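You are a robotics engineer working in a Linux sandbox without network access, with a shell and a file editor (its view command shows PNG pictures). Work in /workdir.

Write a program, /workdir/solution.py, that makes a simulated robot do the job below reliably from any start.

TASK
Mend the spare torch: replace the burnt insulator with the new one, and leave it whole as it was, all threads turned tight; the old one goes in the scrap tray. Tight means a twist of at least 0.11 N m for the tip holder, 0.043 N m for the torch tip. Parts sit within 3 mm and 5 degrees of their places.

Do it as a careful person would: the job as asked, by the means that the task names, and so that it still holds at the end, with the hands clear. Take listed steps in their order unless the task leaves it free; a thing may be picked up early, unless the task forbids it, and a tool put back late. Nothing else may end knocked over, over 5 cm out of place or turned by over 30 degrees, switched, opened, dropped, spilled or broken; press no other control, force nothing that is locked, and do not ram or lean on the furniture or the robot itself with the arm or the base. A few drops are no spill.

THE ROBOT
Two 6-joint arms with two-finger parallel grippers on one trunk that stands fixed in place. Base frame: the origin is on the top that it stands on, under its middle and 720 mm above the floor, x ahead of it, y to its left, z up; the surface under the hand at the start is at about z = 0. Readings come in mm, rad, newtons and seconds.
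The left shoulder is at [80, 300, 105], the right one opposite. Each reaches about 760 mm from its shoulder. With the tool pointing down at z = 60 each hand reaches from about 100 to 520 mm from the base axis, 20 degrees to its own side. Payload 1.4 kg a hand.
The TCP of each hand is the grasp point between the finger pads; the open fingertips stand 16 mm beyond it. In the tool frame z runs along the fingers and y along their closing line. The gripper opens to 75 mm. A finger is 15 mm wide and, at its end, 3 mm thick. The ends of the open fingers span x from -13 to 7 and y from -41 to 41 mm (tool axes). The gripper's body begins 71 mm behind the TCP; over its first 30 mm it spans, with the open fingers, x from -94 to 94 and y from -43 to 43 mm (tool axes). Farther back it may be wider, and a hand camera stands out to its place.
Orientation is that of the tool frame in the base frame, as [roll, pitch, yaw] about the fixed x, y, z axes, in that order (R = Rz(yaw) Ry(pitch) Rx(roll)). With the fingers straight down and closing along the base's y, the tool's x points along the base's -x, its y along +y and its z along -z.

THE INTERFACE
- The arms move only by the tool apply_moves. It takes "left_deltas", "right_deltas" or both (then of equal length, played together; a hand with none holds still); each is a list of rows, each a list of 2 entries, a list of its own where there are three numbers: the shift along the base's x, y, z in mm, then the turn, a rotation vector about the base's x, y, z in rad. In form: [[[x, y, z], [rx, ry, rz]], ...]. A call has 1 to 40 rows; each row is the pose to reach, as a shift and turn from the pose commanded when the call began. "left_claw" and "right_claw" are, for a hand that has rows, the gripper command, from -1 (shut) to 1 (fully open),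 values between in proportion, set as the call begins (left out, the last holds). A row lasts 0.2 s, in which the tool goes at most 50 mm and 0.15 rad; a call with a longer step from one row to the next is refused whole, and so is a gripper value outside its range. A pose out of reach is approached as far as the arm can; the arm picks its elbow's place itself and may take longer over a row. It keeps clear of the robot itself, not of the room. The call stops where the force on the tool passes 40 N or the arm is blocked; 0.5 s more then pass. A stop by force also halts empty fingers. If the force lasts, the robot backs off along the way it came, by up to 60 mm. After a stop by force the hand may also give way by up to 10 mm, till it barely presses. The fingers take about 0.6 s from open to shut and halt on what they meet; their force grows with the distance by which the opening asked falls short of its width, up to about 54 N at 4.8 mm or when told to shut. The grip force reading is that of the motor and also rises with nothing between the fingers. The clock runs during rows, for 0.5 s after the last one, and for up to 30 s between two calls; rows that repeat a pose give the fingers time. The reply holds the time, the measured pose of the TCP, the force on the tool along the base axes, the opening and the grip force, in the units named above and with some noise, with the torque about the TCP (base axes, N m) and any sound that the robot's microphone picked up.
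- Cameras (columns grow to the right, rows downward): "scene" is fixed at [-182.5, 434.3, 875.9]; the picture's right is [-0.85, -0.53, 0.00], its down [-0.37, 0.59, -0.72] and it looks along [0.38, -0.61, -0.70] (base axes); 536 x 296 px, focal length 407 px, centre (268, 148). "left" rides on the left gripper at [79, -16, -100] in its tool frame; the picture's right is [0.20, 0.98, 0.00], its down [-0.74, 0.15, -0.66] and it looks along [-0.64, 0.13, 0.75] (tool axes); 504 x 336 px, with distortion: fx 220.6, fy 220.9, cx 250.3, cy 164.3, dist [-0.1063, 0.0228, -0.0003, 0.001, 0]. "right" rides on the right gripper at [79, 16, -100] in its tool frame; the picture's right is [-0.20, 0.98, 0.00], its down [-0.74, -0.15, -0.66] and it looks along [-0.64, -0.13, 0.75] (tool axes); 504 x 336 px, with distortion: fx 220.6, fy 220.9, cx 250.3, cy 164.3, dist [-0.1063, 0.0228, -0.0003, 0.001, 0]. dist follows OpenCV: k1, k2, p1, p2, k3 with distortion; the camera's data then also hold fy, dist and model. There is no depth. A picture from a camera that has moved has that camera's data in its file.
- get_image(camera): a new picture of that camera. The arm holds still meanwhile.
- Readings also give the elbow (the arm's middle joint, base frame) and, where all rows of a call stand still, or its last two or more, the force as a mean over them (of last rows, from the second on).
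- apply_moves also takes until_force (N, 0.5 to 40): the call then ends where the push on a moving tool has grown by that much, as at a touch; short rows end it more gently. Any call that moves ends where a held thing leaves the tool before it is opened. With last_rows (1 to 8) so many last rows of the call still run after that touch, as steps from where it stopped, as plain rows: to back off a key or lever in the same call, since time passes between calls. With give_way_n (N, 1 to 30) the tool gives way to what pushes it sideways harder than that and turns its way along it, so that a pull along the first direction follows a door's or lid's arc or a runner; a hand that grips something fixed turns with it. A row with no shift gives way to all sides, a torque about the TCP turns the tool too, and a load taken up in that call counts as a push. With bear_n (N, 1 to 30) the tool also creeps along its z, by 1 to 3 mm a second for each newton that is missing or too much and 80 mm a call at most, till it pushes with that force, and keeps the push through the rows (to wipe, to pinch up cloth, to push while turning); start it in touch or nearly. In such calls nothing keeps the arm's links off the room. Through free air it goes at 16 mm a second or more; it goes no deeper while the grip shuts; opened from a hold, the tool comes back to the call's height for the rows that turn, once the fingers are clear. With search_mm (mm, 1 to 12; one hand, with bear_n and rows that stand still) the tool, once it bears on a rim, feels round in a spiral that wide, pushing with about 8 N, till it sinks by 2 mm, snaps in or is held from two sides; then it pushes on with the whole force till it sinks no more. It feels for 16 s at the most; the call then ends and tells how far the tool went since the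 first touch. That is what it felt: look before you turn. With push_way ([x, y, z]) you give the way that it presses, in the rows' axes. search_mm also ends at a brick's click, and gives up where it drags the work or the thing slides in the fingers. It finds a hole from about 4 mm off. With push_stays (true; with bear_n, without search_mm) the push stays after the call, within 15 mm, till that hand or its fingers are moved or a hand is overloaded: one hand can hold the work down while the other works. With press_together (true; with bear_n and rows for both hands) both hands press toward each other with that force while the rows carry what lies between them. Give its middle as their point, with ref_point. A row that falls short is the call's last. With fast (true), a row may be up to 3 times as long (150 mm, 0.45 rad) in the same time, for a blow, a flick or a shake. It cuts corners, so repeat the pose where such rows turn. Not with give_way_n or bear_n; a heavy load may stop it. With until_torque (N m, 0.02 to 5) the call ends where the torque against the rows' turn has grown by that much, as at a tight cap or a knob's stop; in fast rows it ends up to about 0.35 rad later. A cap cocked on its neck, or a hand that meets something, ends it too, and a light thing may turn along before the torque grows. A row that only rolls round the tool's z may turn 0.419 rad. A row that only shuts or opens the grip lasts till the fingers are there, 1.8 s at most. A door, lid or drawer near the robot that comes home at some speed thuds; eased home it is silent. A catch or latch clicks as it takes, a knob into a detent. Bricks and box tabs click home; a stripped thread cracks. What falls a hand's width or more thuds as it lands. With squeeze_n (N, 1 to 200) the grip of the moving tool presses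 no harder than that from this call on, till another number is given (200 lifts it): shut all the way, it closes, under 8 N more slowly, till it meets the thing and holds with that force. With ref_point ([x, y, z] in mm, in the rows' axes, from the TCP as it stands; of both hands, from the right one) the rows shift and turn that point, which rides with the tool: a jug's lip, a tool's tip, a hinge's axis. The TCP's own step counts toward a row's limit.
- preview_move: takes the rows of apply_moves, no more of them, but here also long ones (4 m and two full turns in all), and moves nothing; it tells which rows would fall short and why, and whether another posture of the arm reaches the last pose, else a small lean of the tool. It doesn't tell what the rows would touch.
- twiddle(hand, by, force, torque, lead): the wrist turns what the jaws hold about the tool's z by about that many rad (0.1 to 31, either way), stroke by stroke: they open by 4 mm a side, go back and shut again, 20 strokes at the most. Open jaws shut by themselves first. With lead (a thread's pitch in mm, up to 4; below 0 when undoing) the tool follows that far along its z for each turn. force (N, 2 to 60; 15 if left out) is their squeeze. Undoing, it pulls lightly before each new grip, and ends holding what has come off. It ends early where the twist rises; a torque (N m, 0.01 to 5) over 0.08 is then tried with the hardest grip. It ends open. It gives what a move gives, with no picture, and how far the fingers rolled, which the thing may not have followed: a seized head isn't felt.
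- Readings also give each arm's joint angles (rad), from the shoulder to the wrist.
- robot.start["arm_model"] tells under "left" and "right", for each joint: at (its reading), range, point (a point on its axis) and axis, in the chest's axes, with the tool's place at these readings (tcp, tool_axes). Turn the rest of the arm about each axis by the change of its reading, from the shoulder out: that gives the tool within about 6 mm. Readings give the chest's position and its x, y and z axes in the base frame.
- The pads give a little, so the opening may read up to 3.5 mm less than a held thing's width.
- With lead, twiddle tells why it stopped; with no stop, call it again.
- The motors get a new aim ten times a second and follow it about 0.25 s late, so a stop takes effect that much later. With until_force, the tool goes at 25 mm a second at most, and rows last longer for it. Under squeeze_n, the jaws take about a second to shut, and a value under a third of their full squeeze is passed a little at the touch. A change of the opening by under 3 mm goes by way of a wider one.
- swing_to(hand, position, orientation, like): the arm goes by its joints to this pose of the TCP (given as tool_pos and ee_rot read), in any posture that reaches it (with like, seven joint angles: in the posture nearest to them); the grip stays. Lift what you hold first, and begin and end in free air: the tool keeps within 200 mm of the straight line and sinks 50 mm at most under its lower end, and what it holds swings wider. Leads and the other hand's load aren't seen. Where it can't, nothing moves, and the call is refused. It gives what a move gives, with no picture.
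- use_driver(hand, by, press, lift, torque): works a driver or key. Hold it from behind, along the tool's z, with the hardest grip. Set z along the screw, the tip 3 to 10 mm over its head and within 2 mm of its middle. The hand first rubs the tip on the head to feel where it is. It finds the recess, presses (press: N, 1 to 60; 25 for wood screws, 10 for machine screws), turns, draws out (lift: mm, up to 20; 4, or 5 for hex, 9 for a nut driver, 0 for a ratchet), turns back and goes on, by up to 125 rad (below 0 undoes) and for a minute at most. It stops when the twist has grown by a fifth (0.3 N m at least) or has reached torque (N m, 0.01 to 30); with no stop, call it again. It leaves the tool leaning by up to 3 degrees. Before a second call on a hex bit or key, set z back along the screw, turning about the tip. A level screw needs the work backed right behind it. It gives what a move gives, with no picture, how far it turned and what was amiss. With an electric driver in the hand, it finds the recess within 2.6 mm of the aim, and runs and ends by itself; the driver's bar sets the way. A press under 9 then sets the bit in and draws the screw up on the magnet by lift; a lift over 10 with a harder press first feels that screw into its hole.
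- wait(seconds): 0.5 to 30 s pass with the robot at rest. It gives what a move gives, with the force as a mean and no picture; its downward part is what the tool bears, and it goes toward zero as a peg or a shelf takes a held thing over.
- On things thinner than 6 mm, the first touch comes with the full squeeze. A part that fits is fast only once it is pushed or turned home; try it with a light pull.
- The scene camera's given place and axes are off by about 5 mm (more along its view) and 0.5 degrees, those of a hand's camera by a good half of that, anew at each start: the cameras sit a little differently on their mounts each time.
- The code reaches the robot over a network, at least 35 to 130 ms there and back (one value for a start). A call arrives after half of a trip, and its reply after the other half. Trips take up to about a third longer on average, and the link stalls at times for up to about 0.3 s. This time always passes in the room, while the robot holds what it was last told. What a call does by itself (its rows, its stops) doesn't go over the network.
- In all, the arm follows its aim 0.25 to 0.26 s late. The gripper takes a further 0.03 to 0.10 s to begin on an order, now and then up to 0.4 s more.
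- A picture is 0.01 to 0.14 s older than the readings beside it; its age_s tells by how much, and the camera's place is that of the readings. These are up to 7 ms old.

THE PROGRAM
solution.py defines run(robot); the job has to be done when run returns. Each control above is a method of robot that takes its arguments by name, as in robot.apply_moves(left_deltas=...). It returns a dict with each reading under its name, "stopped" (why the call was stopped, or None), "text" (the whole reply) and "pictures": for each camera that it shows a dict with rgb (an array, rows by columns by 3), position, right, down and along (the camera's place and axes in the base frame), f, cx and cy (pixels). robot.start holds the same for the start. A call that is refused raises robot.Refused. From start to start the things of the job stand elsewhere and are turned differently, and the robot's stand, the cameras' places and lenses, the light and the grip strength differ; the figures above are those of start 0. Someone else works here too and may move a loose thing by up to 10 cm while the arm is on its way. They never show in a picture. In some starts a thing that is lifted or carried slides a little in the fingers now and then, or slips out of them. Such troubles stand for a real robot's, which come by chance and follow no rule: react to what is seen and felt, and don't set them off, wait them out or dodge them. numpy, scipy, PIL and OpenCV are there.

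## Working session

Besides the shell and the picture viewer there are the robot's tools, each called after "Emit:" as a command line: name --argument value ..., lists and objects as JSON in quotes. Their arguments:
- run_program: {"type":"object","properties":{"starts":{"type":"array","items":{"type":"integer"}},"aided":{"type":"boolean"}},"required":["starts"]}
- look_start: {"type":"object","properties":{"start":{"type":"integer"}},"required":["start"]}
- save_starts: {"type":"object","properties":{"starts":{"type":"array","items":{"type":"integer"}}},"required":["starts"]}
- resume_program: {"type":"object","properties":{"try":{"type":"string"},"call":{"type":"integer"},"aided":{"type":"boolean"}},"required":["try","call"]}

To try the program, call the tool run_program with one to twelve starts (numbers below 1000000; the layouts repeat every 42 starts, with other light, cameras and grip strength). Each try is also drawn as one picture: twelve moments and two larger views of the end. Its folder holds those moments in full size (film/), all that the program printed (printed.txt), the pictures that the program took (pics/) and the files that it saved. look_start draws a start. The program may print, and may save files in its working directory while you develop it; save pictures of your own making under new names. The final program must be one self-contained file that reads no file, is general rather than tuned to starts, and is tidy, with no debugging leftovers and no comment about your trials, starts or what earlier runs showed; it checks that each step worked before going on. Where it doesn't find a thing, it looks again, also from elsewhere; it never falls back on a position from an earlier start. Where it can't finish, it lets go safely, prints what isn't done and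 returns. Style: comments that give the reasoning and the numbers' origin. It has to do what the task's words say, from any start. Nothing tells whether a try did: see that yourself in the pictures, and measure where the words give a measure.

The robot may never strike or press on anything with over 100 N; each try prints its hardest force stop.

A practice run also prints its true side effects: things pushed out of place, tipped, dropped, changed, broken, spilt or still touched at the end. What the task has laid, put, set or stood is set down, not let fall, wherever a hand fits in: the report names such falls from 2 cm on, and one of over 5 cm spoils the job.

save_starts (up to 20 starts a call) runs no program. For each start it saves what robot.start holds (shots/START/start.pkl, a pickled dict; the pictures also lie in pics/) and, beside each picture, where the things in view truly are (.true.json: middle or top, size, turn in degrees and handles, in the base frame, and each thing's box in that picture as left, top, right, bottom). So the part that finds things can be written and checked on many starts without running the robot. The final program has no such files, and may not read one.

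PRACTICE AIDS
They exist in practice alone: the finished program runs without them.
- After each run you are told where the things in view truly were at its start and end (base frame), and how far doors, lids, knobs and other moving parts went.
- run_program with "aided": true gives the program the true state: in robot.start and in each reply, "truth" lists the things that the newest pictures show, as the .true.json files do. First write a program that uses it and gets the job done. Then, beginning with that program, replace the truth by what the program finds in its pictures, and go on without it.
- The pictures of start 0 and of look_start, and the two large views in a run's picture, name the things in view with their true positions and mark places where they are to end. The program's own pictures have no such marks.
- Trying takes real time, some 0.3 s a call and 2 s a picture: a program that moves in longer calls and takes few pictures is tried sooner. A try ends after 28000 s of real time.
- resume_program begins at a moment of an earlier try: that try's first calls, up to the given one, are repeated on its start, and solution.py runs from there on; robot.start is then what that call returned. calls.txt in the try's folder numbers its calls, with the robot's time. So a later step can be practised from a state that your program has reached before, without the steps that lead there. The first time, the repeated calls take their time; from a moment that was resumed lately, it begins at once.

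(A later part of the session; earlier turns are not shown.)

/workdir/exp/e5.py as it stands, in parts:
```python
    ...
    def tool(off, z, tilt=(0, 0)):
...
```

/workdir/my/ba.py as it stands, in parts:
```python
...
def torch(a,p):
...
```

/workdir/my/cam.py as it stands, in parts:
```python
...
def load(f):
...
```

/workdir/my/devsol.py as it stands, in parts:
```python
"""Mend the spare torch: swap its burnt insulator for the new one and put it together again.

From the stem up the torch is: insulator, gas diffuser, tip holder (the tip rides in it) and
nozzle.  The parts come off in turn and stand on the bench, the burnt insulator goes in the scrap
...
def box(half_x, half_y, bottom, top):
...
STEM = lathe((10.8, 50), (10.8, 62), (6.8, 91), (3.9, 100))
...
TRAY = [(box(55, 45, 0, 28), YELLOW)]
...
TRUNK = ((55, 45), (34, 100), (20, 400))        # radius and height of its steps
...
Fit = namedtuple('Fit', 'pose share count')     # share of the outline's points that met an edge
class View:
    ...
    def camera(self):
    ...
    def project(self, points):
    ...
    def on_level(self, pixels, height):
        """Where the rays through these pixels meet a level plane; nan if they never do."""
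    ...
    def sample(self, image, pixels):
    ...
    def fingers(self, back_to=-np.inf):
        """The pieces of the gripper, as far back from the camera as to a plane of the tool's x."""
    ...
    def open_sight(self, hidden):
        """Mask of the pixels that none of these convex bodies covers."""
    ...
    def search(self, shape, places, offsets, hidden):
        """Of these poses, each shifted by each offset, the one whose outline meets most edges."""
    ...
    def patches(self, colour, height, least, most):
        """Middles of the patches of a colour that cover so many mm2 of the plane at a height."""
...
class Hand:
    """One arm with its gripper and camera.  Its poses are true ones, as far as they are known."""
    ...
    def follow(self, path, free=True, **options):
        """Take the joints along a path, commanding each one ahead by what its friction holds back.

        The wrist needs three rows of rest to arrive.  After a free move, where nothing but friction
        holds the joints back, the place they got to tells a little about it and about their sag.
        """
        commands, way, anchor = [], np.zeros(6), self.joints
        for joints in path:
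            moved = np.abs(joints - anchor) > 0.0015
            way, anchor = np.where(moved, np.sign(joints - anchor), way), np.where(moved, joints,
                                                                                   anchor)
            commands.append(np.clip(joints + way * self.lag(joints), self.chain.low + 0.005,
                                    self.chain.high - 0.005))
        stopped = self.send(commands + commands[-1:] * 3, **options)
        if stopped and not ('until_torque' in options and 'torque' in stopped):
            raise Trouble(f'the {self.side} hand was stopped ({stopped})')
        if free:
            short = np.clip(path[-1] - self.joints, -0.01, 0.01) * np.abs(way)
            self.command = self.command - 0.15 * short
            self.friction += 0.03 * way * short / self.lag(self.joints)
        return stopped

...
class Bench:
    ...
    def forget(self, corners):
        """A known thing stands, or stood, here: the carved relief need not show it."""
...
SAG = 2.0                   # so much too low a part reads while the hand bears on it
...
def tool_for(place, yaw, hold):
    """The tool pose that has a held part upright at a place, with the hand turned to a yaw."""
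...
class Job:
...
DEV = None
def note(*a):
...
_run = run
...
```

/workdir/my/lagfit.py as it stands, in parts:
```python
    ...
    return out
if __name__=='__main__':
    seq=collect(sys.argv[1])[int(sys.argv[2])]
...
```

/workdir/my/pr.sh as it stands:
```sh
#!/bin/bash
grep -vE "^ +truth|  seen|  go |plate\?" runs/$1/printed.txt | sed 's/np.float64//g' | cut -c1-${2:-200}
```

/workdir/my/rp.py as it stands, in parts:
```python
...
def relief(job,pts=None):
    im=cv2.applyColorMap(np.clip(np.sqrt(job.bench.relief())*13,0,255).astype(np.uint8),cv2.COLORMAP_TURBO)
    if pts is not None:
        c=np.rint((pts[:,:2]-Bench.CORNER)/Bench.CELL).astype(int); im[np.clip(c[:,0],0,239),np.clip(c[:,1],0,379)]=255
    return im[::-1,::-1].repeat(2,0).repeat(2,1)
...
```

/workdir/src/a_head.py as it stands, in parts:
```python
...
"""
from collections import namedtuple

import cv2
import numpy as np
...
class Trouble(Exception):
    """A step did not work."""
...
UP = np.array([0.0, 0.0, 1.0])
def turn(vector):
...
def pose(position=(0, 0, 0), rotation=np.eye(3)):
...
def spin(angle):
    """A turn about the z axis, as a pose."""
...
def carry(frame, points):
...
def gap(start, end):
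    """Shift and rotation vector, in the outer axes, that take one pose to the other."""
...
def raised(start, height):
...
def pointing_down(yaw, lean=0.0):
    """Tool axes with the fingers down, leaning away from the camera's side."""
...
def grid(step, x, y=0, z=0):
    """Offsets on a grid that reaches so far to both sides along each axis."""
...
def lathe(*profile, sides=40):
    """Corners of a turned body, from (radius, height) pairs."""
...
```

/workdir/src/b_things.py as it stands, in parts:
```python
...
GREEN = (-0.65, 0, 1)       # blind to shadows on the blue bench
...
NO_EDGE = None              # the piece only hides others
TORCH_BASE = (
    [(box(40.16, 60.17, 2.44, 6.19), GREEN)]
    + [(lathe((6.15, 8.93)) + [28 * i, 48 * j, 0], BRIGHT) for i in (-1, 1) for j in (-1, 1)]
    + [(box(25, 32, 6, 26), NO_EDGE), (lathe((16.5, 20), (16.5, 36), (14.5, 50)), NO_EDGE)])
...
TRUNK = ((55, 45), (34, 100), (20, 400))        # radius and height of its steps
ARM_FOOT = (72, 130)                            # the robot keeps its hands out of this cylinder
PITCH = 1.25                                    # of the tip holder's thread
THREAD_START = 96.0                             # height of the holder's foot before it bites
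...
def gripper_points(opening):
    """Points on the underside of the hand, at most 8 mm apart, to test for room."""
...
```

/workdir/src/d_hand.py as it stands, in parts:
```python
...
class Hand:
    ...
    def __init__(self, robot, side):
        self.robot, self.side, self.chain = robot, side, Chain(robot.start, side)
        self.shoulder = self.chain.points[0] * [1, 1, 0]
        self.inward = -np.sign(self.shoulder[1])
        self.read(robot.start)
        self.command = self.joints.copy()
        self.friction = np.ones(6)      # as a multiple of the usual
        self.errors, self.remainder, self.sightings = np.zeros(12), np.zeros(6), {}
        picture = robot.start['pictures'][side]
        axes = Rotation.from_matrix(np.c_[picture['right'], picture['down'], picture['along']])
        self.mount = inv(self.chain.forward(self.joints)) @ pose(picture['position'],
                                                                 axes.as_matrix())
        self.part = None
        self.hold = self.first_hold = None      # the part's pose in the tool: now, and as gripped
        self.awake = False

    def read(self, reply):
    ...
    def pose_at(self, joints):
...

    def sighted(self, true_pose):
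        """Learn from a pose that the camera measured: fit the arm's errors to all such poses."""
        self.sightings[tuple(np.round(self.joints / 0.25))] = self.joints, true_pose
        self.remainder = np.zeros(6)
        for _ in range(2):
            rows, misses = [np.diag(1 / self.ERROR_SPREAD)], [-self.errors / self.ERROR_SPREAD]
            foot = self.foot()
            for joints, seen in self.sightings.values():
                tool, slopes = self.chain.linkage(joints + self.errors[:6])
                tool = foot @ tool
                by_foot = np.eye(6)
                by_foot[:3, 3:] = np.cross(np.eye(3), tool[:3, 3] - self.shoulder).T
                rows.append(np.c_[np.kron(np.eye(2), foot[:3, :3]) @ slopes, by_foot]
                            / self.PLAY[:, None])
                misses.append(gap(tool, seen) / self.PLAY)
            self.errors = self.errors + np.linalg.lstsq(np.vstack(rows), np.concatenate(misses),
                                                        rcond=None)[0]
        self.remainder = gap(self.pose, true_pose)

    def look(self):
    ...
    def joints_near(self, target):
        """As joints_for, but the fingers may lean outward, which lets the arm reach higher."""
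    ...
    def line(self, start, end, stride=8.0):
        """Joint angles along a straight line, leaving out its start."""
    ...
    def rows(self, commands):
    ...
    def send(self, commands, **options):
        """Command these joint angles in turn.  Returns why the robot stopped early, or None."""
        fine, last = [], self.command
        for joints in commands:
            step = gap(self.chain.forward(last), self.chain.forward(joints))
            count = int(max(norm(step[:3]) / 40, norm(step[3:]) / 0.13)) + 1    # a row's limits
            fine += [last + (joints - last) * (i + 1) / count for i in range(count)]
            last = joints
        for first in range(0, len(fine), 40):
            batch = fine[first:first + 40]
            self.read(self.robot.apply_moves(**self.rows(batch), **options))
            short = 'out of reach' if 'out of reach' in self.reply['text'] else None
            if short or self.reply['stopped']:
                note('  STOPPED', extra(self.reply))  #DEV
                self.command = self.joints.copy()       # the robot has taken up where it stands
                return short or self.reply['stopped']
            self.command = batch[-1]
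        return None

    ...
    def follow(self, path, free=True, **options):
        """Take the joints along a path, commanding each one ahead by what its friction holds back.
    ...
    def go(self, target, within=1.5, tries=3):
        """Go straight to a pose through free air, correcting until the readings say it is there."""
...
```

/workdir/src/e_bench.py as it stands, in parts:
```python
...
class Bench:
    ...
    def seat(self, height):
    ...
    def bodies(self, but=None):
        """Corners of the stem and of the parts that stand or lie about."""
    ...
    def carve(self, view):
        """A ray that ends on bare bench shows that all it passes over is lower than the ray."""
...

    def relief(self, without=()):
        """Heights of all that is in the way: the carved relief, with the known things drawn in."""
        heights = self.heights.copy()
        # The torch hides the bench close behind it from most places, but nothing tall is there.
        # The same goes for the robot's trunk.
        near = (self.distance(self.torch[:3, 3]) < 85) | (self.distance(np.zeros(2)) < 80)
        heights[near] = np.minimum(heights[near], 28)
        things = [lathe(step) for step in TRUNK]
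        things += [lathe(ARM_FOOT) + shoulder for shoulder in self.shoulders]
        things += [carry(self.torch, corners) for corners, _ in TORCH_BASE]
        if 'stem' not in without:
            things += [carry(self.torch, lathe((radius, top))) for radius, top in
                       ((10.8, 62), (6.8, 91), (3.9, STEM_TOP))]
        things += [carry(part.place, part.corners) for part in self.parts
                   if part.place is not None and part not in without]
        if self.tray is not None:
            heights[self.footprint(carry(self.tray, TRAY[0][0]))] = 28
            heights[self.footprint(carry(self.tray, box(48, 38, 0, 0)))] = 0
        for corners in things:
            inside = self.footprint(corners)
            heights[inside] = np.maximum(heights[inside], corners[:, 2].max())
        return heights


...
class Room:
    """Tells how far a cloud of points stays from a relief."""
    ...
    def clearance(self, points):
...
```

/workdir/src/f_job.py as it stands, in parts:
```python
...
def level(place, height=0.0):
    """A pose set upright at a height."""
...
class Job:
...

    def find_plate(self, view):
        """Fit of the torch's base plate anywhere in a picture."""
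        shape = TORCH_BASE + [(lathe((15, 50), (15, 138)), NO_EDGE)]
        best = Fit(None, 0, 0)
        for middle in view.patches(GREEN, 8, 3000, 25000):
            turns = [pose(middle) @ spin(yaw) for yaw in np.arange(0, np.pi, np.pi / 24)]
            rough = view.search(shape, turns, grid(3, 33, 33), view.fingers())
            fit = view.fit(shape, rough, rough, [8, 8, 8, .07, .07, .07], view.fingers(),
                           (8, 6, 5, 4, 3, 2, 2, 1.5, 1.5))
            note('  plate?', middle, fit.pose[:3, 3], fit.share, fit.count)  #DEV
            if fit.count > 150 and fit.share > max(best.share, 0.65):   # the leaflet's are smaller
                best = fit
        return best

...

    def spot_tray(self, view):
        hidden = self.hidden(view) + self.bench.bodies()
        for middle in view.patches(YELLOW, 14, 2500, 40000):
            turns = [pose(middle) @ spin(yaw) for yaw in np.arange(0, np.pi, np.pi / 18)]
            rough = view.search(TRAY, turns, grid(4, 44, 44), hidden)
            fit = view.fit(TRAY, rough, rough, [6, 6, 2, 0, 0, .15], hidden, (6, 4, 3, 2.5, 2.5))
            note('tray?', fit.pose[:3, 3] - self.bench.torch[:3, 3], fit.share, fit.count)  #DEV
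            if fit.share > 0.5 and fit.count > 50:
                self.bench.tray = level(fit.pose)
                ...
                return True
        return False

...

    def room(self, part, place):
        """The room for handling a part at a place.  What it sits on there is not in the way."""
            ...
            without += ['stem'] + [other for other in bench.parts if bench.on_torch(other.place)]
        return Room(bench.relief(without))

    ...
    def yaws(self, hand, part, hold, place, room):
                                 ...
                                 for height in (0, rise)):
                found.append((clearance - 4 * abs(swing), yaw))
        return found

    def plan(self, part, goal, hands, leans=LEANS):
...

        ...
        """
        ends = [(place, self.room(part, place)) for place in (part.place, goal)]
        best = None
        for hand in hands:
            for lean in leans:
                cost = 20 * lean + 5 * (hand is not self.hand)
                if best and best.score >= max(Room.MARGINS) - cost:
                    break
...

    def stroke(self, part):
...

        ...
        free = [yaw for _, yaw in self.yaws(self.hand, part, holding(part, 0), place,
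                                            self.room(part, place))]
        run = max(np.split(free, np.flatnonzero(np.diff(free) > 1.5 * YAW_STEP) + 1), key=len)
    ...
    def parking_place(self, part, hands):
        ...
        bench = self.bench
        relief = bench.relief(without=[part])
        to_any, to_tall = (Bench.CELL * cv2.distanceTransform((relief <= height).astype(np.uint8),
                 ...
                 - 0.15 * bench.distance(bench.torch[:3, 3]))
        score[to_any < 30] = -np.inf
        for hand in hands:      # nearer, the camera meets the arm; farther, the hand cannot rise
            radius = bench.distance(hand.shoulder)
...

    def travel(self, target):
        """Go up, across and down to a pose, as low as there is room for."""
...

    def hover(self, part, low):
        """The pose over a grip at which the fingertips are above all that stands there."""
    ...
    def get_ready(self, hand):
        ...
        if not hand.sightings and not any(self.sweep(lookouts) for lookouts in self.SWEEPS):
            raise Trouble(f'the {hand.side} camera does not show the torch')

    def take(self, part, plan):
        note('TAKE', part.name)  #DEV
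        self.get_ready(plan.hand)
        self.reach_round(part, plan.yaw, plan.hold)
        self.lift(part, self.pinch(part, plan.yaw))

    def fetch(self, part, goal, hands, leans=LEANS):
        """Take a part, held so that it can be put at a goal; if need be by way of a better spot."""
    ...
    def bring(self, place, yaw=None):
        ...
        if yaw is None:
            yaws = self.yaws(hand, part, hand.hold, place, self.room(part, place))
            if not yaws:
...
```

```bash
cd /workdir; ls shots/0 shots/0/pics; python - <<'EOF'
import json,glob,numpy as np
for s in list(range(42))+[55]:
    T={}
    for f in glob.glob(f'shots/{s}/pics/*.true.json')+glob.glob(f'shots/{s}/*.true.json'):
        d=json.load(open(f))
        for t in (d if isinstance(d,list) else d.get('things',d)):
            T[t['name']]=t
    if s==0: print({k:v for k,v in T.items()})
    def g(n):
        for k in T:
            if n in k: 
                c=T[k].get('centre') or T[k].get('top'); return np.array(c[:2])
    def f(n):
        p=g(n)
        return '      -          ' if p is None else f'({p[0]:4.0f},{p[1]:4.0f}) R{np.hypot(p[0]-80,p[1]+300):3.0f} L{np.hypot(p[0]-80,p[1]-300):3.0f}'
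    print(s,'torch',f('nozzle'),'new',f('new'),'tray',f('tray'),'leaf',f('leaf'),'block',f('block'))
EOF
```

```text
shots/0:
pics
start.pkl

shots/0/pics:
000_left.json
000_left.png
000_left.true.json
000_right.json
000_right.png
000_right.true.json
000_scene.json
000_scene.png
000_scene.true.json
{'new insulator': {'name': 'new insulator', 'centre': [201.0, -18.0, 6.0], 'size': [21.0, 21.0, 12.0], 'yaw': 84.0, 'tilt': 0, 'foot_top_z': [0.0, 12.0]}, 'torch nozzle': {'name': 'torch nozzle', 'centre': [215.0, -155.0, 94.0], 'size': [29.0, 29.0, 88.0], 'yaw': -90.0, 'tilt': 0, 'foot_top_z': [50.0, 138.0]}, 'scrap tray': {'name': 'scrap tray', 'centre': [299.0, -83.0, 14.0], 'size': [110.0, 90.0, 28.0], 'yaw': -68.0, 'tilt': 0, 'foot_top_z': [0.0, 28.0]}, 'leaflet': {'name': 'leaflet', 'centre': [532.0, -235.0, 133.0], 'size': [420.0, 193.0, 265.0], 'yaw': -91.0, 'tilt': 0, 'foot_top_z': [0.0, 265.0], 'box': [-14, 106, 28, 178]}}
0 torch ( 215,-155) R198 L475 new ( 201, -18) R307 L340 tray ( 299, -83) R308 L441 leaf ( 532,-235) R457 L700 block       -          
1 torch ( 215, -55) R280 L380 new ( 131, -25) R280 L329 tray ( 192,  93) R409 L235 leaf ( 500, -84) R472 L569 block       -          
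2 torch ( 215,-105) R237 L427 new ( 229,  47) R378 L294 tray ( 128,   2) R306 L302 leaf ( 560,-157) R501 L663 block       -          
3 torch ( 215,-155) R198 L475 new ( 120, -74) R230 L376 tray ( 270,  85) R429 L287 leaf ( 524, -80) R496 L584 block       -          
4 torch ( 215,-105) R237 L427 new ( 277, -80) R295 L428 tray ( 187,  93) R407 L233 leaf ( 469, -65) R454 L533 block       -          
5 torch ( 215, -55) R280 L380 new ( 125, -48) R256 L351 tray ( 195, 105) R421 L226 leaf ( 483,   3) R504 L501 block       -          
6 torch ( 215, -55) R280 L380 new ( 319,  75) R445 L328 tray ( 270, 185) R521 L222 leaf ( 541,  43) R575 L528 block       -          
7 torch ( 165,-105) R213 L414 new ( 171,-188) R144 L496 tray ( 231,  12) R347 L325 leaf ( 467,-100) R436 L557 block       -          
8 torch ( 215,-105) R237 L427 new ( 275, -81) R293 L428 tray ( 196,  59) R377 L267 leaf ( 464,-162) R408 L601 block       -          
9 torch ( 165,  -5) R307 L317 new (  62,  88) R388 L213 tray ( 228, 171) R494 L196 leaf ( 516,-127) R469 L610 block       -          
10 torch ( 215, -55) R280 L380 new ( 211,  44) R368 L288 tray ( 228, 169) R492 L198 leaf ( 452, -51) R448 L511 block       -          
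11 torch ( 215,-155) R198 L475 new ( 233,-248) R162 L569 tray ( 193,  67) R384 L259 leaf ( 450,-252) R373 L665 block       -          
12 torch ( 215,-105) R237 L427 new ( 122, -67) R237 L369 tray ( 270, 135) R475 L252 leaf ( 548, -51) R530 L585 block       -          
13 torch       -           new       -           tray       -           leaf       -           block       -          
14 torch ( 215, -55) R280 L380 new ( 365,  25) R432 L396 tray ( 192, 106) R421 L224 leaf ( 564,   2) R570 L568 block       -          
15 torch ( 165,-105) R213 L414 new ( 189,-183) R160 L495 tray ( 168, 105) R414 L214 leaf ( 526,-167) R465 L646 block       -          
16 torch ( 165,-155) R168 L463 new       -           tray ( 124,  61) R364 L243 leaf ( 474,-191) R409 L630 block       -          
17 torch ( 165,-105) R213 L414 new ( 107, -17) R284 L318 tray ( 220, 135) R457 L216 leaf ( 433,-234) R359 L640 block       -          
18 torch ( 215, -55) R280 L380 new ( 191,  54) R371 L270 tray ( 270, 185) R521 L222 leaf ( 449,-164) R393 L593 block       -          
19 torch ( 215, -55) R280 L380 new ( 267, 142) R480 L245 tray ( 127,  28) R331 L276 leaf ( 558,-155) R500 L660 block       -          
20 torch ( 165,-105) R213 L414 new ( 248, -30) R318 L370 tray ( 220, 135) R457 L216 leaf ( 543, -27) R537 L567 block       -          
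21 torch ( 165, -55) R259 L365 new (  82, 114) R414 L186 tray ( 196, 128) R443 L207 leaf ( 418, -25) R436 L469 block       -          
22 torch ( 165,  -5) R307 L317 new (  21, 114) R418 L195 tray ( 239, 154) R481 L216 leaf ( 481,  11) R507 L494 block       -          
23 torch ( 215,-105) R237 L427 new ( 151, -38) R271 L345 tray ( 230, 120) R446 L234 leaf ( 575, -48) R555 L605 block       -          
24 torch ( 215, -55) R280 L380 new       -           tray ( 270, 185) R521 L222 leaf ( 568, -72) R539 L614 block       -          
25 torch ( 215,-155) R198 L475 new ( 128,-109) R197 L412 tray ( 156,  62) R370 L250 leaf ( 475, -76) R454 L545 block       -          
26 torch ( 215,-155) R198 L475 new ( 202, -84) R248 L403 tray ( 237,  16) R353 L325 leaf ( 541, -36) R531 L570 block       -          
27 torch ( 215, -55) R280 L380 new ( 218,-160) R197 L480 tray ( 244, 151) R480 L222 leaf ( 524, -18) R526 L546 block       -          
28 torch ( 215,-155) R198 L475 new ( 254, -23) R327 L367 tray ( 160,  61) R370 L252 leaf ( 534,-145) R480 L636 block       -          
29 torch ( 115, -55) R247 L357 new (  90,  67) R367 L233 tray ( 189,  40) R357 L282 leaf ( 413,-139) R370 L551 block       -          
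30 torch ( 215,-105) R237 L427 new ( 103,  26) R327 L275 tray ( 254,  94) R431 L270 leaf ( 455,-106) R422 L553 block       -          
31 torch ( 165,  -5) R307 L317 new       -           tray ( 245, 111) R443 L251 leaf ( 427,  24) R475 L443 block       -          
32 torch ( 215, -55) R280 L380 new       -           tray ( 195, 103) R419 L228 leaf ( 556,-146) R500 L652 block       -          
33 torch ( 215,-105) R237 L427 new ( 103, -60) R241 L361 tray ( 233,  35) R368 L306 leaf ( 526, -63) R505 L575 block       -          
34 torch ( 215, -55) R280 L380 new ( 157, -27) R284 L336 tray ( 244, 130) R460 L236 leaf ( 478, -25) R484 L514 block       -          
35 torch ( 215, -55) R280 L380 new ( 322,  68) R440 L335 tray ( 270, 185) R521 L222 leaf ( 581, -83) R546 L631 block       -          
36 torch ( 215,-105) R237 L427 new (  97,-101) R200 L401 tray ( 199,  57) R376 L271 leaf ( 510,-123) R465 L603 block       -          
37 torch ( 215, -55) R280 L380 new ( 289,  83) R436 L301 tray ( 270, 185) R521 L222 leaf ( 440,-195) R375 L612 block       -          
38 torch ( 215,-105) R237 L427 new ( 223,  -1) R331 L333 tray ( 168, 110) R419 L209 leaf ( 527,-231) R452 L694 block       -          
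39 torch ( 165,-105) R213 L414 new (  56,-106) R195 L407 tray ( 256, -19) R332 L364 leaf ( 479,  16) R509 L490 block       -          
40 torch ( 115, -55) R247 L357 new (  15,  91) R396 L219 tray ( 176,  75) R387 L245 leaf ( 382,-115) R354 L513 block       -          
41 torch ( 215, -55) R280 L380 new ( 143, -79) R230 L384 tray ( 198,  84) R402 L246 leaf ( 452,  64) R520 L441 block       -          
55 torch ( 215,-155) R198 L475 new ( 181, -76) R246 L389 tray ( 171,  55) R366 L261 leaf ( 522,-239) R446 L697 block       -          
```

```bash
cd /workdir; python - <<'EOF'
import re
def sub(f,a,b,n=1):
    s=open(f).read(); assert s.count(a)>=1,(f,a); open(f,'w').write(s.replace(a,b) if n==0 else s.replace(a,b,n))
F='src/f_job.py'
sub('src/a_head.py','from collections import namedtuple\n','from collections import namedtuple\nfrom itertools import product\n')
sub('src/b_things.py','''ARM_FOOT = (72, 130)                            # the robot keeps its hands out of this cylinder
''','''ARM_FOOT, IDLE_ARM = (72, 130), (100, 400)      # the robot keeps a hand out of these cylinders
''')
sub('src/e_bench.py','''    def relief(self, without=()):
        """Heights of all that is in the way: the carved relief, with the known things drawn in."""''','''    def relief(self, hand, without=()):
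        """Heights of all that is in a hand's way: the carved relief with the known things drawn in."""''')
sub('src/e_bench.py','''        things += [lathe(ARM_FOOT) + shoulder for shoulder in self.shoulders]
''','''        things += [lathe(ARM_FOOT if shoulder is hand.shoulder else IDLE_ARM) + shoulder
                   for shoulder in self.shoulders]
''')
sub('src/d_hand.py','''    def sighted(self, true_pose):
        """Learn from a pose that the camera measured: fit the arm's errors to all such poses."""
        self.sightings[tuple(np.round(self.joints / 0.25))] = self.joints, true_pose
''','''    def sighted(self, true_pose, distance):
        """Learn from a pose that the camera measured: fit the arm's errors to all such poses.

        From farther than 230 mm, the camera's own error outgrows the arm's play.
        """
        spread = self.PLAY * max(distance / 230, 1) ** 2
        self.sightings[tuple(np.round(self.joints / 0.25))] = self.joints, true_pose, spread
        self.nearest_sighting = min(self.nearest_sighting, distance)
''')
sub('src/d_hand.py','for joints, seen in self.sightings.values():','for joints, seen, spread in self.sightings.values():')
sub('src/d_hand.py','''                            / self.PLAY[:, None])
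                misses.append(gap(tool, seen) / self.PLAY)''','''                            / spread[:, None])
                misses.append(gap(tool, seen) / spread)''')
sub('src/d_hand.py','''np.zeros(12), np.zeros(6), {}
''','''np.zeros(12), np.zeros(6), {}
        self.nearest_sighting = np.inf
''')
sub('src/d_hand.py','''            self.read(self.robot.apply_moves(**self.rows(batch), **options))
''','''            try:
                self.read(self.robot.apply_moves(**self.rows(batch), **options))
            except self.robot.Refused as refusal:
                raise Trouble(f'a move was refused ({refusal})') from refusal
''')
s=open(F).read()
a=s.index('    def find_plate'); b=s.index('    def spot_tray')
s=s[:a]+'''    def find_plate(self, view, hidden):
        """Fit of the torch's base plate anywhere in a picture."""
        shape = TORCH_BASE + [(lathe((15, 50), (15, 138)), NO_EDGE)]
        best = Fit(None, 0, 0)
        for height in (0, 15, -15):     # 3 degrees of error in the camera's tilt make so much
            for middle in view.patches(GREEN, height + 8, 3000, 25000):
                turns = [pose(middle + height * UP) @ spin(yaw)
                         for yaw in np.arange(0, np.pi, np.pi / 24)]
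                rough = view.search(shape, turns, grid(3, 33, 33), hidden)
                fit = view.fit(shape, rough, rough, [8, 8, 8, .07, .07, .07], hidden,
                               (8, 6, 5, 4, 3, 2, 2, 1.5, 1.5))
                note('  plate?', middle, fit.pose[:3, 3], fit.share, fit.count)  #DEV
                if fit.count > 150 and fit.share > best.share + 0.05:   # the leaflet's are smaller
                    best = fit
            if best.share > 0.9:
                break
        if best.count and self.bench.torch is not None and (
                best.pose[:3, 0] @ self.bench.torch[:3, 0] < 0):    # it looks alike both ways
            return best._replace(pose=best.pose @ spin(np.pi))
        return best

    def observe(self, carve=True):
        """Take a picture, and learn from it where the hand is and what room there is."""
        hand, bench = self.hand, self.bench
        view = hand.look()
        hidden, fit = self.hidden(view), Fit(None, 0, 0)
        if hand.sightings:
            hidden += bench.bodies()
            fit = view.fit(TORCH_BASE, bench.torch, pose(view.tool[:3, 3]),
                           [2, 2, 2, .012, .012, .012], hidden)
        if not hand.sightings or fit.count > 120 and fit.share < 0.85:
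            fit = max(fit, self.find_plate(view, hidden), key=lambda fit: fit.share)
        # A right fit meets 95 % of the outline, or 70 % from afar, where the bolt heads blur.
        view.anchored = fit.count > 120 and fit.share > (0.8 if fit.count > 250 else 0.65)
        if view.anchored:
            if bench.torch is None:
                bench.torch = level(fit.pose)
                for part in self.nozzle, self.holder, self.diffuser, self.burnt:
                    part.place = bench.seat(part.seat)
            before = view.tool  #DEV
            view.tool = bench.torch @ inv(fit.pose) @ view.tool
            hand.sighted(view.tool, norm(view.camera[:3, 3] - bench.torch[:3, 3]))
            note('  seen', gap(before, view.tool) * [1, 1, 1, 57, 57, 57], fit.share, fit.count, 'at', view.tool[:3, 3] - bench.torch[:3, 3])  #DEV
        else:  #DEV
            note('  seen no plate', fit.share, fit.count)  #DEV
        if carve:
            bench.carve(view)
        return view

'''+s[b:]
a=s.index('    def travel'); b=s.index('    def hover')
s=s[:a]+'''    def crossing(self, ends, radius):
        """Joint angles from one pose to another, drawn in to a radius from the shoulder between."""
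        hand, corners = self.hand, list(ends)
        for end in ends[::-1]:
            outward = (end[:3, 3] - hand.shoulder) * [1, 1, 0]
            corners.insert(1, pose(-outward * max(1 - radius / norm(outward), 0)) @ end)
        corners = [hand.joints_near(corner) for corner in corners]
        path = corners[:1]
        for first, last in zip(corners, corners[1:]):
            count = int(np.ceil(np.abs(last - first).max() / 0.06))
            path += [first + (last - first) * (i + 1) / count for i in range(count)]
        return path

    def travel(self, target):
        """Go up, across and down to a pose, as low and as directly as there is room for."""
        hand = self.hand
        here, points = hand.pose, gripper_points(hand.opening)
        if hand.part:
            points = np.vstack([points, carry(hand.hold, hand.part.corners[::4])])
        # Keep over the low things everywhere, since someone may have moved them.
        room, best = Room(np.maximum(self.bench.relief(hand), 30)), (-np.inf, None, None)
        heights = np.r_[0, np.arange(min(here[2, 3], target[2, 3]) + 10, 235, 15)]
        for radius, height in product((np.inf, 270, 210, 160), heights):
            ends = [raised(end, max(height - end[2, 3], 0)) for end in (here, target)]
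            try:
                across = self.crossing(ends, radius)
            except Trouble:
                continue
            # After a mishap the hand may start nearer to something than it ever would go.
            clear = [room.clearance(carry(hand.pose_at(joints), points)) for joints in across]
            rest = np.trim_zeros(clear, 'f')
            score = min(rest) - 3 * (len(clear) - len(rest)) if rest and min(rest) else -np.inf
            if score > best[0]:
                best = score, ends, across
            if score >= 9:
                break
        score, ends, across = best
        if score < -15:
            raise Trouble(f'the {hand.side} hand has no free way to {target[:3, 3].round()}')
        note('travel', target[:3, 3] - self.bench.torch[:3, 3], 'clear', score, 'at', ends[0][2, 3], ends[1][2, 3], len(across))  #DEV
        up = hand.line(here, ends[0], 20) + across[:1] * 2
        hand.follow(up + across + across[-1:] * 2 + hand.line(ends[1], target, 20))

'''+s[b:]
open(F,'w').write(s)
sub(F,'''    def room(self, part, place):''','''    def room(self, hand, part, place):''')
sub(F,'return Room(bench.relief(without))','return Room(bench.relief(hand, without))')
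sub(F,'''        ends = [(place, self.room(part, place)) for place in (part.place, goal)]
        best = None
        for hand in hands:
            for lean in leans:
                cost = 20 * lean + 5 * (hand is not self.hand)''','''        best = None
        for hand in hands:
            ends = [(place, self.room(hand, part, place)) for place in (part.place, goal)]
            for lean in leans:
                cost = 12 * lean + 12 * (hand is not self.hands[0])''')
sub(F,'clearance - 4 * abs(swing)','clearance - 3 * abs(swing)')
sub(F,'''self.room(part, place))]''','''self.room(self.hand, part, place))]''')
sub(F,'hand.hold, place, self.room(part, place))','hand.hold, place, self.room(hand, part, place))')
sub(F,'relief = bench.relief(without=[part])','relief = bench.relief(self.hand, without=[part])')
sub(F,'''        score[to_any < 30] = -np.inf
''','''        score[(to_any < 30) | (bench.cells[..., 0] < 60)] = -np.inf     # behind, the trunk is between
''')
sub(F,'''            raise Trouble(f'the {hand.side} camera does not show the torch')
''','''            raise Trouble(f'the {hand.side} camera does not show the torch')
        bearing = hand.bearing(self.bench.torch[:3, 3])
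        outward = norm(self.bench.torch[:3, 3] - hand.shoulder)
        for short, height in (110, 165), (90, 120):
            if hand.nearest_sighting > 260 and outward > 300:
                place = hand.shoulder + turn(bearing * UP) @ [outward - short, 0, height]
                self.travel(pose(place, pointing_down(bearing)))
                self.observe()
''')
sub('my/rp.py','job.bench.relief()','job.bench.relief(job.hand)')
EOF
python build.py off; grep -h "block\|wood" runs/026_start16/*.txt | head -5 | cut -c1-300; ls runs/026_start16
```

```text
1554 lines
calls.txt
film
film.png
log.pkl
pics
printed.txt
solution.py
```

```bash
cd /workdir; python - <<'EOF'
import cv2,numpy as np
ims=[cv2.imread(f'shots/{s}/pics/000_scene.png') for s in (7,9,22,19,40,39)]
cv2.imwrite('my/m.png',np.vstack([np.hstack(ims[i:i+3]) for i in (0,3)]))
EOF
```

```text
(no output)
```

View /workdir/my/m.png

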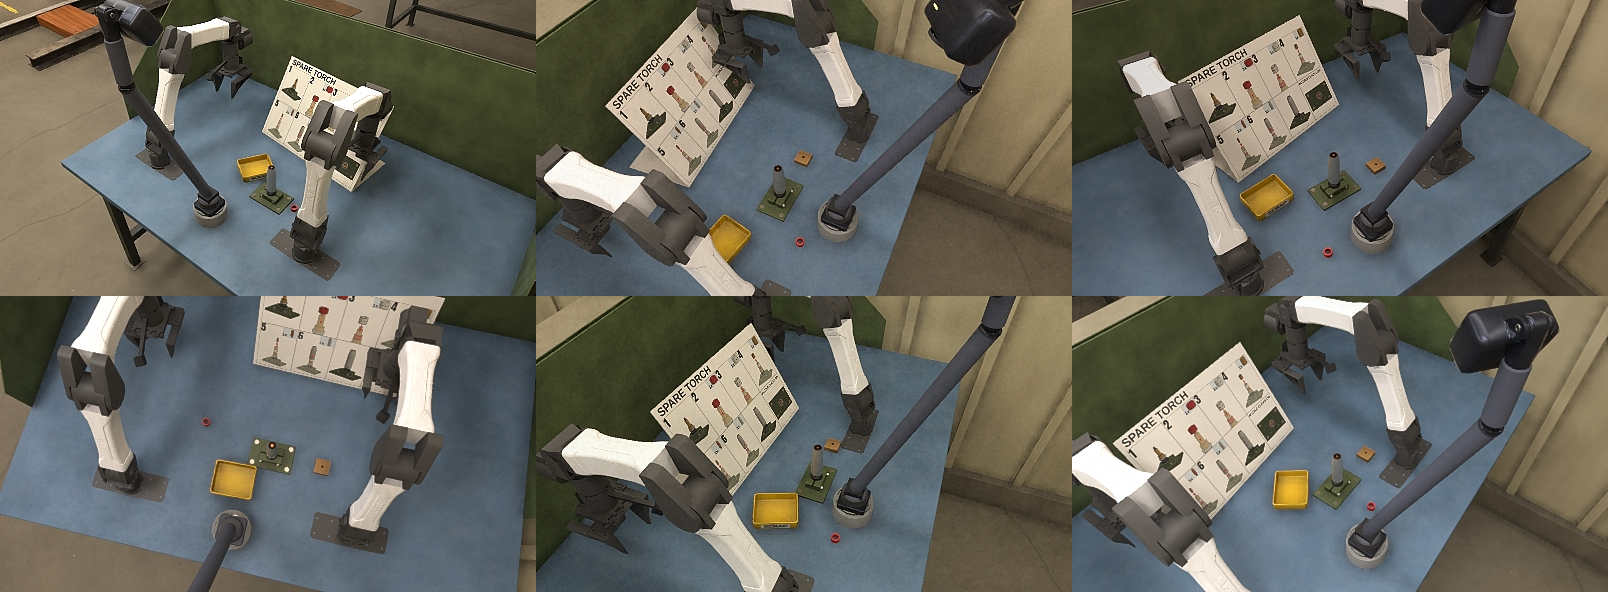

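```bash
cd /workdir; cat > my/plansim.py <<'EOF'
"""kinematic dry run with stubbed vision: plansim.py [-m] starts..."""
import sys,io,contextlib,json,glob,pickle,time; sys.path.insert(0,'/workdir/my')
import devsol
from devsol import *
class D: log=[]; states={}; step=None
devsol.DEV=D
devsol.checkpoint=lambda *a: note('STEP',*a[1:])
def truth(s):
    T={}
    for f in glob.glob(f'/workdir/shots/{s}/pics/*.true.json'):
        d=json.load(open(f))
        for t in (d if isinstance(d,list) else d.get('things',d)): T[t['name']]=t
    return T
W={}
def P(t,z=0): return pose([*t['centre'][:2],z])@spin(np.radians(t['yaw']))
class FV(View):
    def __init__(s,hand,job):
        s.tool,s.mount,s.opening,s.focus=hand.pose,hand.mount,hand.opening,220.; s.anchored=True
        s.valid=np.zeros((400,600),bool); s.valid[20:380,25:575]=True
        B=[W['leaf'],carry(W['tray'],TRAY[0][0]),W['block'],*[lathe(t) for t in TRUNK],*[carry(W['torch'],c) for c,_ in TORCH_BASE],carry(W['torch'],STEM)]
        B+=[carry(W[p.name],p.corners) for p in job.bench.parts if W.get(p.name) is not None]
        B+=[lathe((45,0),(45,200))+h.shoulder for h in job.hands if h is not hand]+[box(100,35,0,3)+h.shoulder for h in job.hands]
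        cam=inv(s.camera); B=[b for b in B if (carry(cam,b)[:,2]>5).any()]
        B=[b[carry(cam,b)[:,2]>5] for b in B]
        s.bench=s.open_sight(B+job.hidden(s)); s.B=B
        yy,xx=np.mgrid[:400:4,:600:4]; g=s.on_level(np.c_[xx.ravel(),yy.ravel()].astype(float),0)
        s.bench&=((g[:,0]>-130)&(g[:,0]<650)&(abs(g[:,1])<620)).reshape(100,150).repeat(4,0).repeat(4,1)
    def sees(s,p,but):
        if carry(inv(s.camera),p)[2]<20: return False
        uv=s.project(p)
        if not(35<uv[0]<565 and 30<uv[1]<370): return False
        B=[b for b in s.B if norm(b.mean(0)[:2]-p[:2])>but and norm(b.mean(0)-s.camera[:3,3])<norm(p-s.camera[:3,3])+30]
        return bool(s.sample(s.open_sight(B+s.fingers()),uv))
def observe(job,carve=True):
    h,b=job.hand,job.bench; v=FV(h,job)
    if v.sees(W['torch'][:3,3],70):
        if b.torch is None:
            b.torch=W['torch']
            for p in job.nozzle,job.holder,job.diffuser,job.burnt: p.place=b.seat(p.seat)
        h.sighted(h.pose,norm(v.camera[:3,3]-b.torch[:3,3]))
    if carve: b.carve(v)
    return v
def spot_tray(job,v):
    if v.sees(W['tray'][:3,3],10):
        job.bench.tray=W['tray']; job.bench.forget(carry(W['tray'],TRAY[0][0])); return True
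    return False
def locate(job,v,part,near,reach,least=0):
    if W[part.name] is not None and norm(W[part.name][:2,3]-near[:2,3])<reach+2:
        part.place=W[part.name]; job.bench.forget(carry(part.place,part.corners)); return True
    return False
def spot(job,v,part):
    return v.sees(W[part.name][:3,3]+6*UP,5) and locate(job,v,part,W[part.name],1)
def follow(h,path,free=True,**o):
    for j in path:
        pts=carry(h.pose_at(j),gripper_points(h.opening)); l=carry(inv(W['leafpose']),pts)
        if ((abs(l[:,0])<210)&(abs(l[:,1])<96)&(l[:,2]<265*(1-abs(l[:,1])/200))).any(): W['hit']=W.get('hit',0)+1
    h.joints=h.command=path[-1]; W['calls']+=1
    return 'torque' if 'until_torque' in o else None
def send(h,c,**o): W['calls']+=1; h.reply={**h.reply,'text':'snap'}
Hand.follow,Hand.send=follow,send
Hand.open_to=lambda h,o: setattr(h,'opening',o)
Hand.grips=lambda h,p: True
Job.observe,Job.spot_tray,Job.locate,Job.spot=observe,spot_tray,locate,spot
Job.check_hold=lambda *a: None
Job.calibrate_camera=lambda j: True
Job.height_on_torch=lambda j,v,p: p.seat
_lift,_let,_pinch,_lower=Job.lift,Job.let_go,Job.pinch,Job.lower
def lift(j,p,hold):
    W[p.name]=None; W['used'].append(f"{p.name.split()[0]}:{j.hand.side[0]}{np.arctan2(hold[0,2],-hold[2,2]):.1f}"); _lift(j,p,hold)
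def let(j,p): W[p.name]=p.place; _let(j,p)
def pinch(j,p,y): j.hand.opening=p.width; return _pinch(j,p,y)
def lower(j,place,yaw): _lower(j,place,yaw); j.hand.follow([j.hand.joints_near(tool_for(raised(place,-SAG),yaw,j.hand.hold))]); return place[2,3]
Job.lift,Job.let_go,Job.pinch,Job.lower=lift,let,pinch,lower
def sim(s,quiet=True,new=None,tray=None):
    T=truth(s); W.clear(); W.update(calls=0,used=[])
    t=T['torch nozzle']; W['torch']=pose([*t['centre'][:2],0]); W['tray']=P(T['scrap tray'])
    W['new insulator']=P(T['new insulator']) if 'new insulator' in T else pose(W['torch'][:3,3]+[-20,110,0])
    if new is not None: W['new insulator']=pose([*new,0])
    if tray is not None: W['tray']=pose([*tray,0])
    W['leafpose']=P(T['leaflet']); W['leaf']=carry(W['leafpose'],np.vstack([box(210,96,0,0),box(210,5,265,265)]))
    W['block']=box(20,20,0,15)+W['torch'][:3,3]+[0,-140,0]
    for n,z in (('nozzle',50),('tip holder',92),('gas diffuser',74),('burnt insulator',62)): W[n]=raised(W['torch'],z)
    class R: start=pickle.load(open(f'/workdir/shots/{s}/start.pkl','rb')); Refused=KeyError
    out=io.StringIO(); t0=time.time()
    with contextlib.redirect_stdout(out):
        try: devsol._run(R)
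        except Exception: print('Trouble CRASH',traceback.format_exc())
    L=out.getvalue().splitlines()
    if not quiet: print('\n'.join(l for l in L if '  go ' not in l))
    clear=[float(l.split('clear')[1].split()[0]) for l in L if 'travel' in l and 'clear' in l]
    print(s,L[-1][:60],'|',' '.join(W['used']),'| calls',W['calls'],'hit',W.get('hit',0),'minclear',min(clear,default=0),'strokes',[l.split()[3] for l in L if '] stroke' in l],'scores',[l.split(',')[1].replace('np.float64','').strip(' ()') for l in L if '] plan' in l and ',' in l],f'{time.time()-t0:.0f}s',flush=True)
    for l in L:
        if 'Trouble' in l: print('    ',l)
if __name__=='__main__':
    A=[a for a in sys.argv[1:] if a!='-v']
    for s in A: sim(int(s),'-v' not in sys.argv)
EOF
export OMP_NUM_THREADS=1; time python my/plansim.py -v 9 | cut -c1-200 | tail -120
```

```text
[   0] STEP 0 finding the things
[   0] STEP 1 taking the nozzle off
[   0] travel [ -36.92 -103.62  165.  ] clear 15 at 190.00 165.00 7
[   0] travel [-30.2  -84.78 120.  ] clear 15 at 165.00 120.00 5
[   0] park nozzle [261. -81.] 59.95 104.93 122.44
[   0] plan nozzle ('right', np.float64(13.8), 'lean', np.float64(-0.1), 'swing', np.float64(0.0))
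[   0] TAKE nozzle
[   0] travel [ -36.92 -103.62  165.  ] clear 15 at 120.00 165.00 5
[   0] travel [-30.2  -84.78 120.  ] clear 15 at 165.00 120.00 5
[   0] travel [ -0.34  -0.94 166.  ] clear 9 at 145.00 166.00 8
[   0]   off by [ 0.  0.  0. -0.  0. -0.]
[   0]   shut 29 0.10
[   0] park nozzle [261. -81.] 59.95 104.93 122.44
[   0] SET DOWN nozzle
[   0] travel [ 95.32 -76.74  69.95] clear 9 at 184.95 184.95 8
[   0]   lowered [-0. -0. -5.] [-0.8, 0.0, 0.2] [0.0, 0.01, 0.04]
[   0] STEP 2 taking the tip holder off
[   0] stroke 180.00 0.00
[   0] travel [  0.   0. 166.] clear 9 at 156.00 166.00 25
[   0]   off by [ 0.  0. -0. -0. -0. -0.]
[   0]   shut 18.50 0.10
[   0]   turned 18.50 [0.0, 0.01, 0.04] [-0.8, 0.0, 0.2] rose 8.63
[   0] park tip holder [ 267. -201.] 88.09 104.87 120.15
[   0] SET DOWN tip holder
[   0] travel [ 102. -196.   59.] clear 15 at 144.00 144.00 25
[   0]   lowered [-0. -0. -5.] [-0.8, 0.0, 0.2] [0.0, 0.01, 0.04]
[   0] STEP 3 taking the gas diffuser off
[   0] park gas diffuser [ 267. -315.] 105.00 105.00 114.00
[   0] plan gas diffuser ('right', np.float64(15.0), 'lean', np.float64(-0.0), 'swing', np.float64(0.0))
[   0] TAKE gas diffuser
[   0] travel [  0.   0. 128.] clear 9 at 99.00 128.00 15
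[   0]   off by [ 0.  0.  0. -0.  0.  0.]
[   0]   shut 21 0.10
[   0] park gas diffuser [ 267. -315.] 105.00 105.00 114.00
[   0] SET DOWN gas diffuser
[   0] travel [ 102. -310.   59.] clear 15 at 144.00 144.00 23
[   0]   lowered [-0.  0. -5.] [-0.8, 0.0, 0.2] [0.0, 0.01, 0.04]
[   0] STEP 4 scrapping the burnt insulator
[   0] plan burnt insulator ('right', np.float64(6.6), 'lean', np.float64(-0.2), 'swing', np.float64(0.0))
[   0] TAKE burnt insulator
[   0] travel [ -0.67  -1.87 128.  ] clear 9 at 98.00 128.00 23
[   0]   off by [ 0.  0.  0. -0.  0. -0.]
[   0]   shut 21 0.10
[   0] travel [ 62.33 174.13  61.3 ] clear 9 at 131.30 131.30 20
[   0] SET DOWN burnt insulator
[   0]   lowered [-0. -0. -5.] [-0.8, 0.0, 0.2] [0.0, 0.01, 0.04]
[   0] STEP 5 fitting the new insulator
[   0] plan new insulator ('right', np.float64(7.0), 'lean', np.float64(-0.1), 'swing', np.float64(0.26))
[   0] TAKE new insulator
Trouble in fitting the new insulator: the right hand has no free way to [62. 87. 58.].
[   0] plan new insulator ('right', np.float64(7.0), 'lean', np.float64(-0.1), 'swing', np.float64(0.26))
[   0] TAKE new insulator
Trouble in fitting the new insulator: the right hand has no free way to [62. 87. 58.].
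[   0] plan new insulator ('right', np.float64(7.0), 'lean', np.float64(-0.1), 'swing', np.float64(0.26))
[   0] TAKE new insulator
Trouble in fitting the new insulator: the right hand has no free way to [62. 87. 58.].
Not done: fitting the new insulator, fitting the gas diffuser, screwing the tip holder tight, making sure that the tip is tight, fitting the nozzle, clearing the hands
9 Not done: fitting the new insulator, fitting the gas diffuse | nozzle:r-0.1 tip:r0.0 gas:r-0.0 burnt:r-0.2 | calls 66 hit 0 minclear 9.0 strokes ['180.00'] scores ['13.8', '15.0', '6.6', '7.0', '7.0
     Trouble in fitting the new insulator: the right hand has no free way to [62. 87. 58.].
     Trouble in fitting the new insulator: the right hand has no free way to [62. 87. 58.].
     Trouble in fitting the new insulator: the right hand has no free way to [62. 87. 58.].
real	0m15.826s
user	0m15.169s
sys	0m0.339s
```

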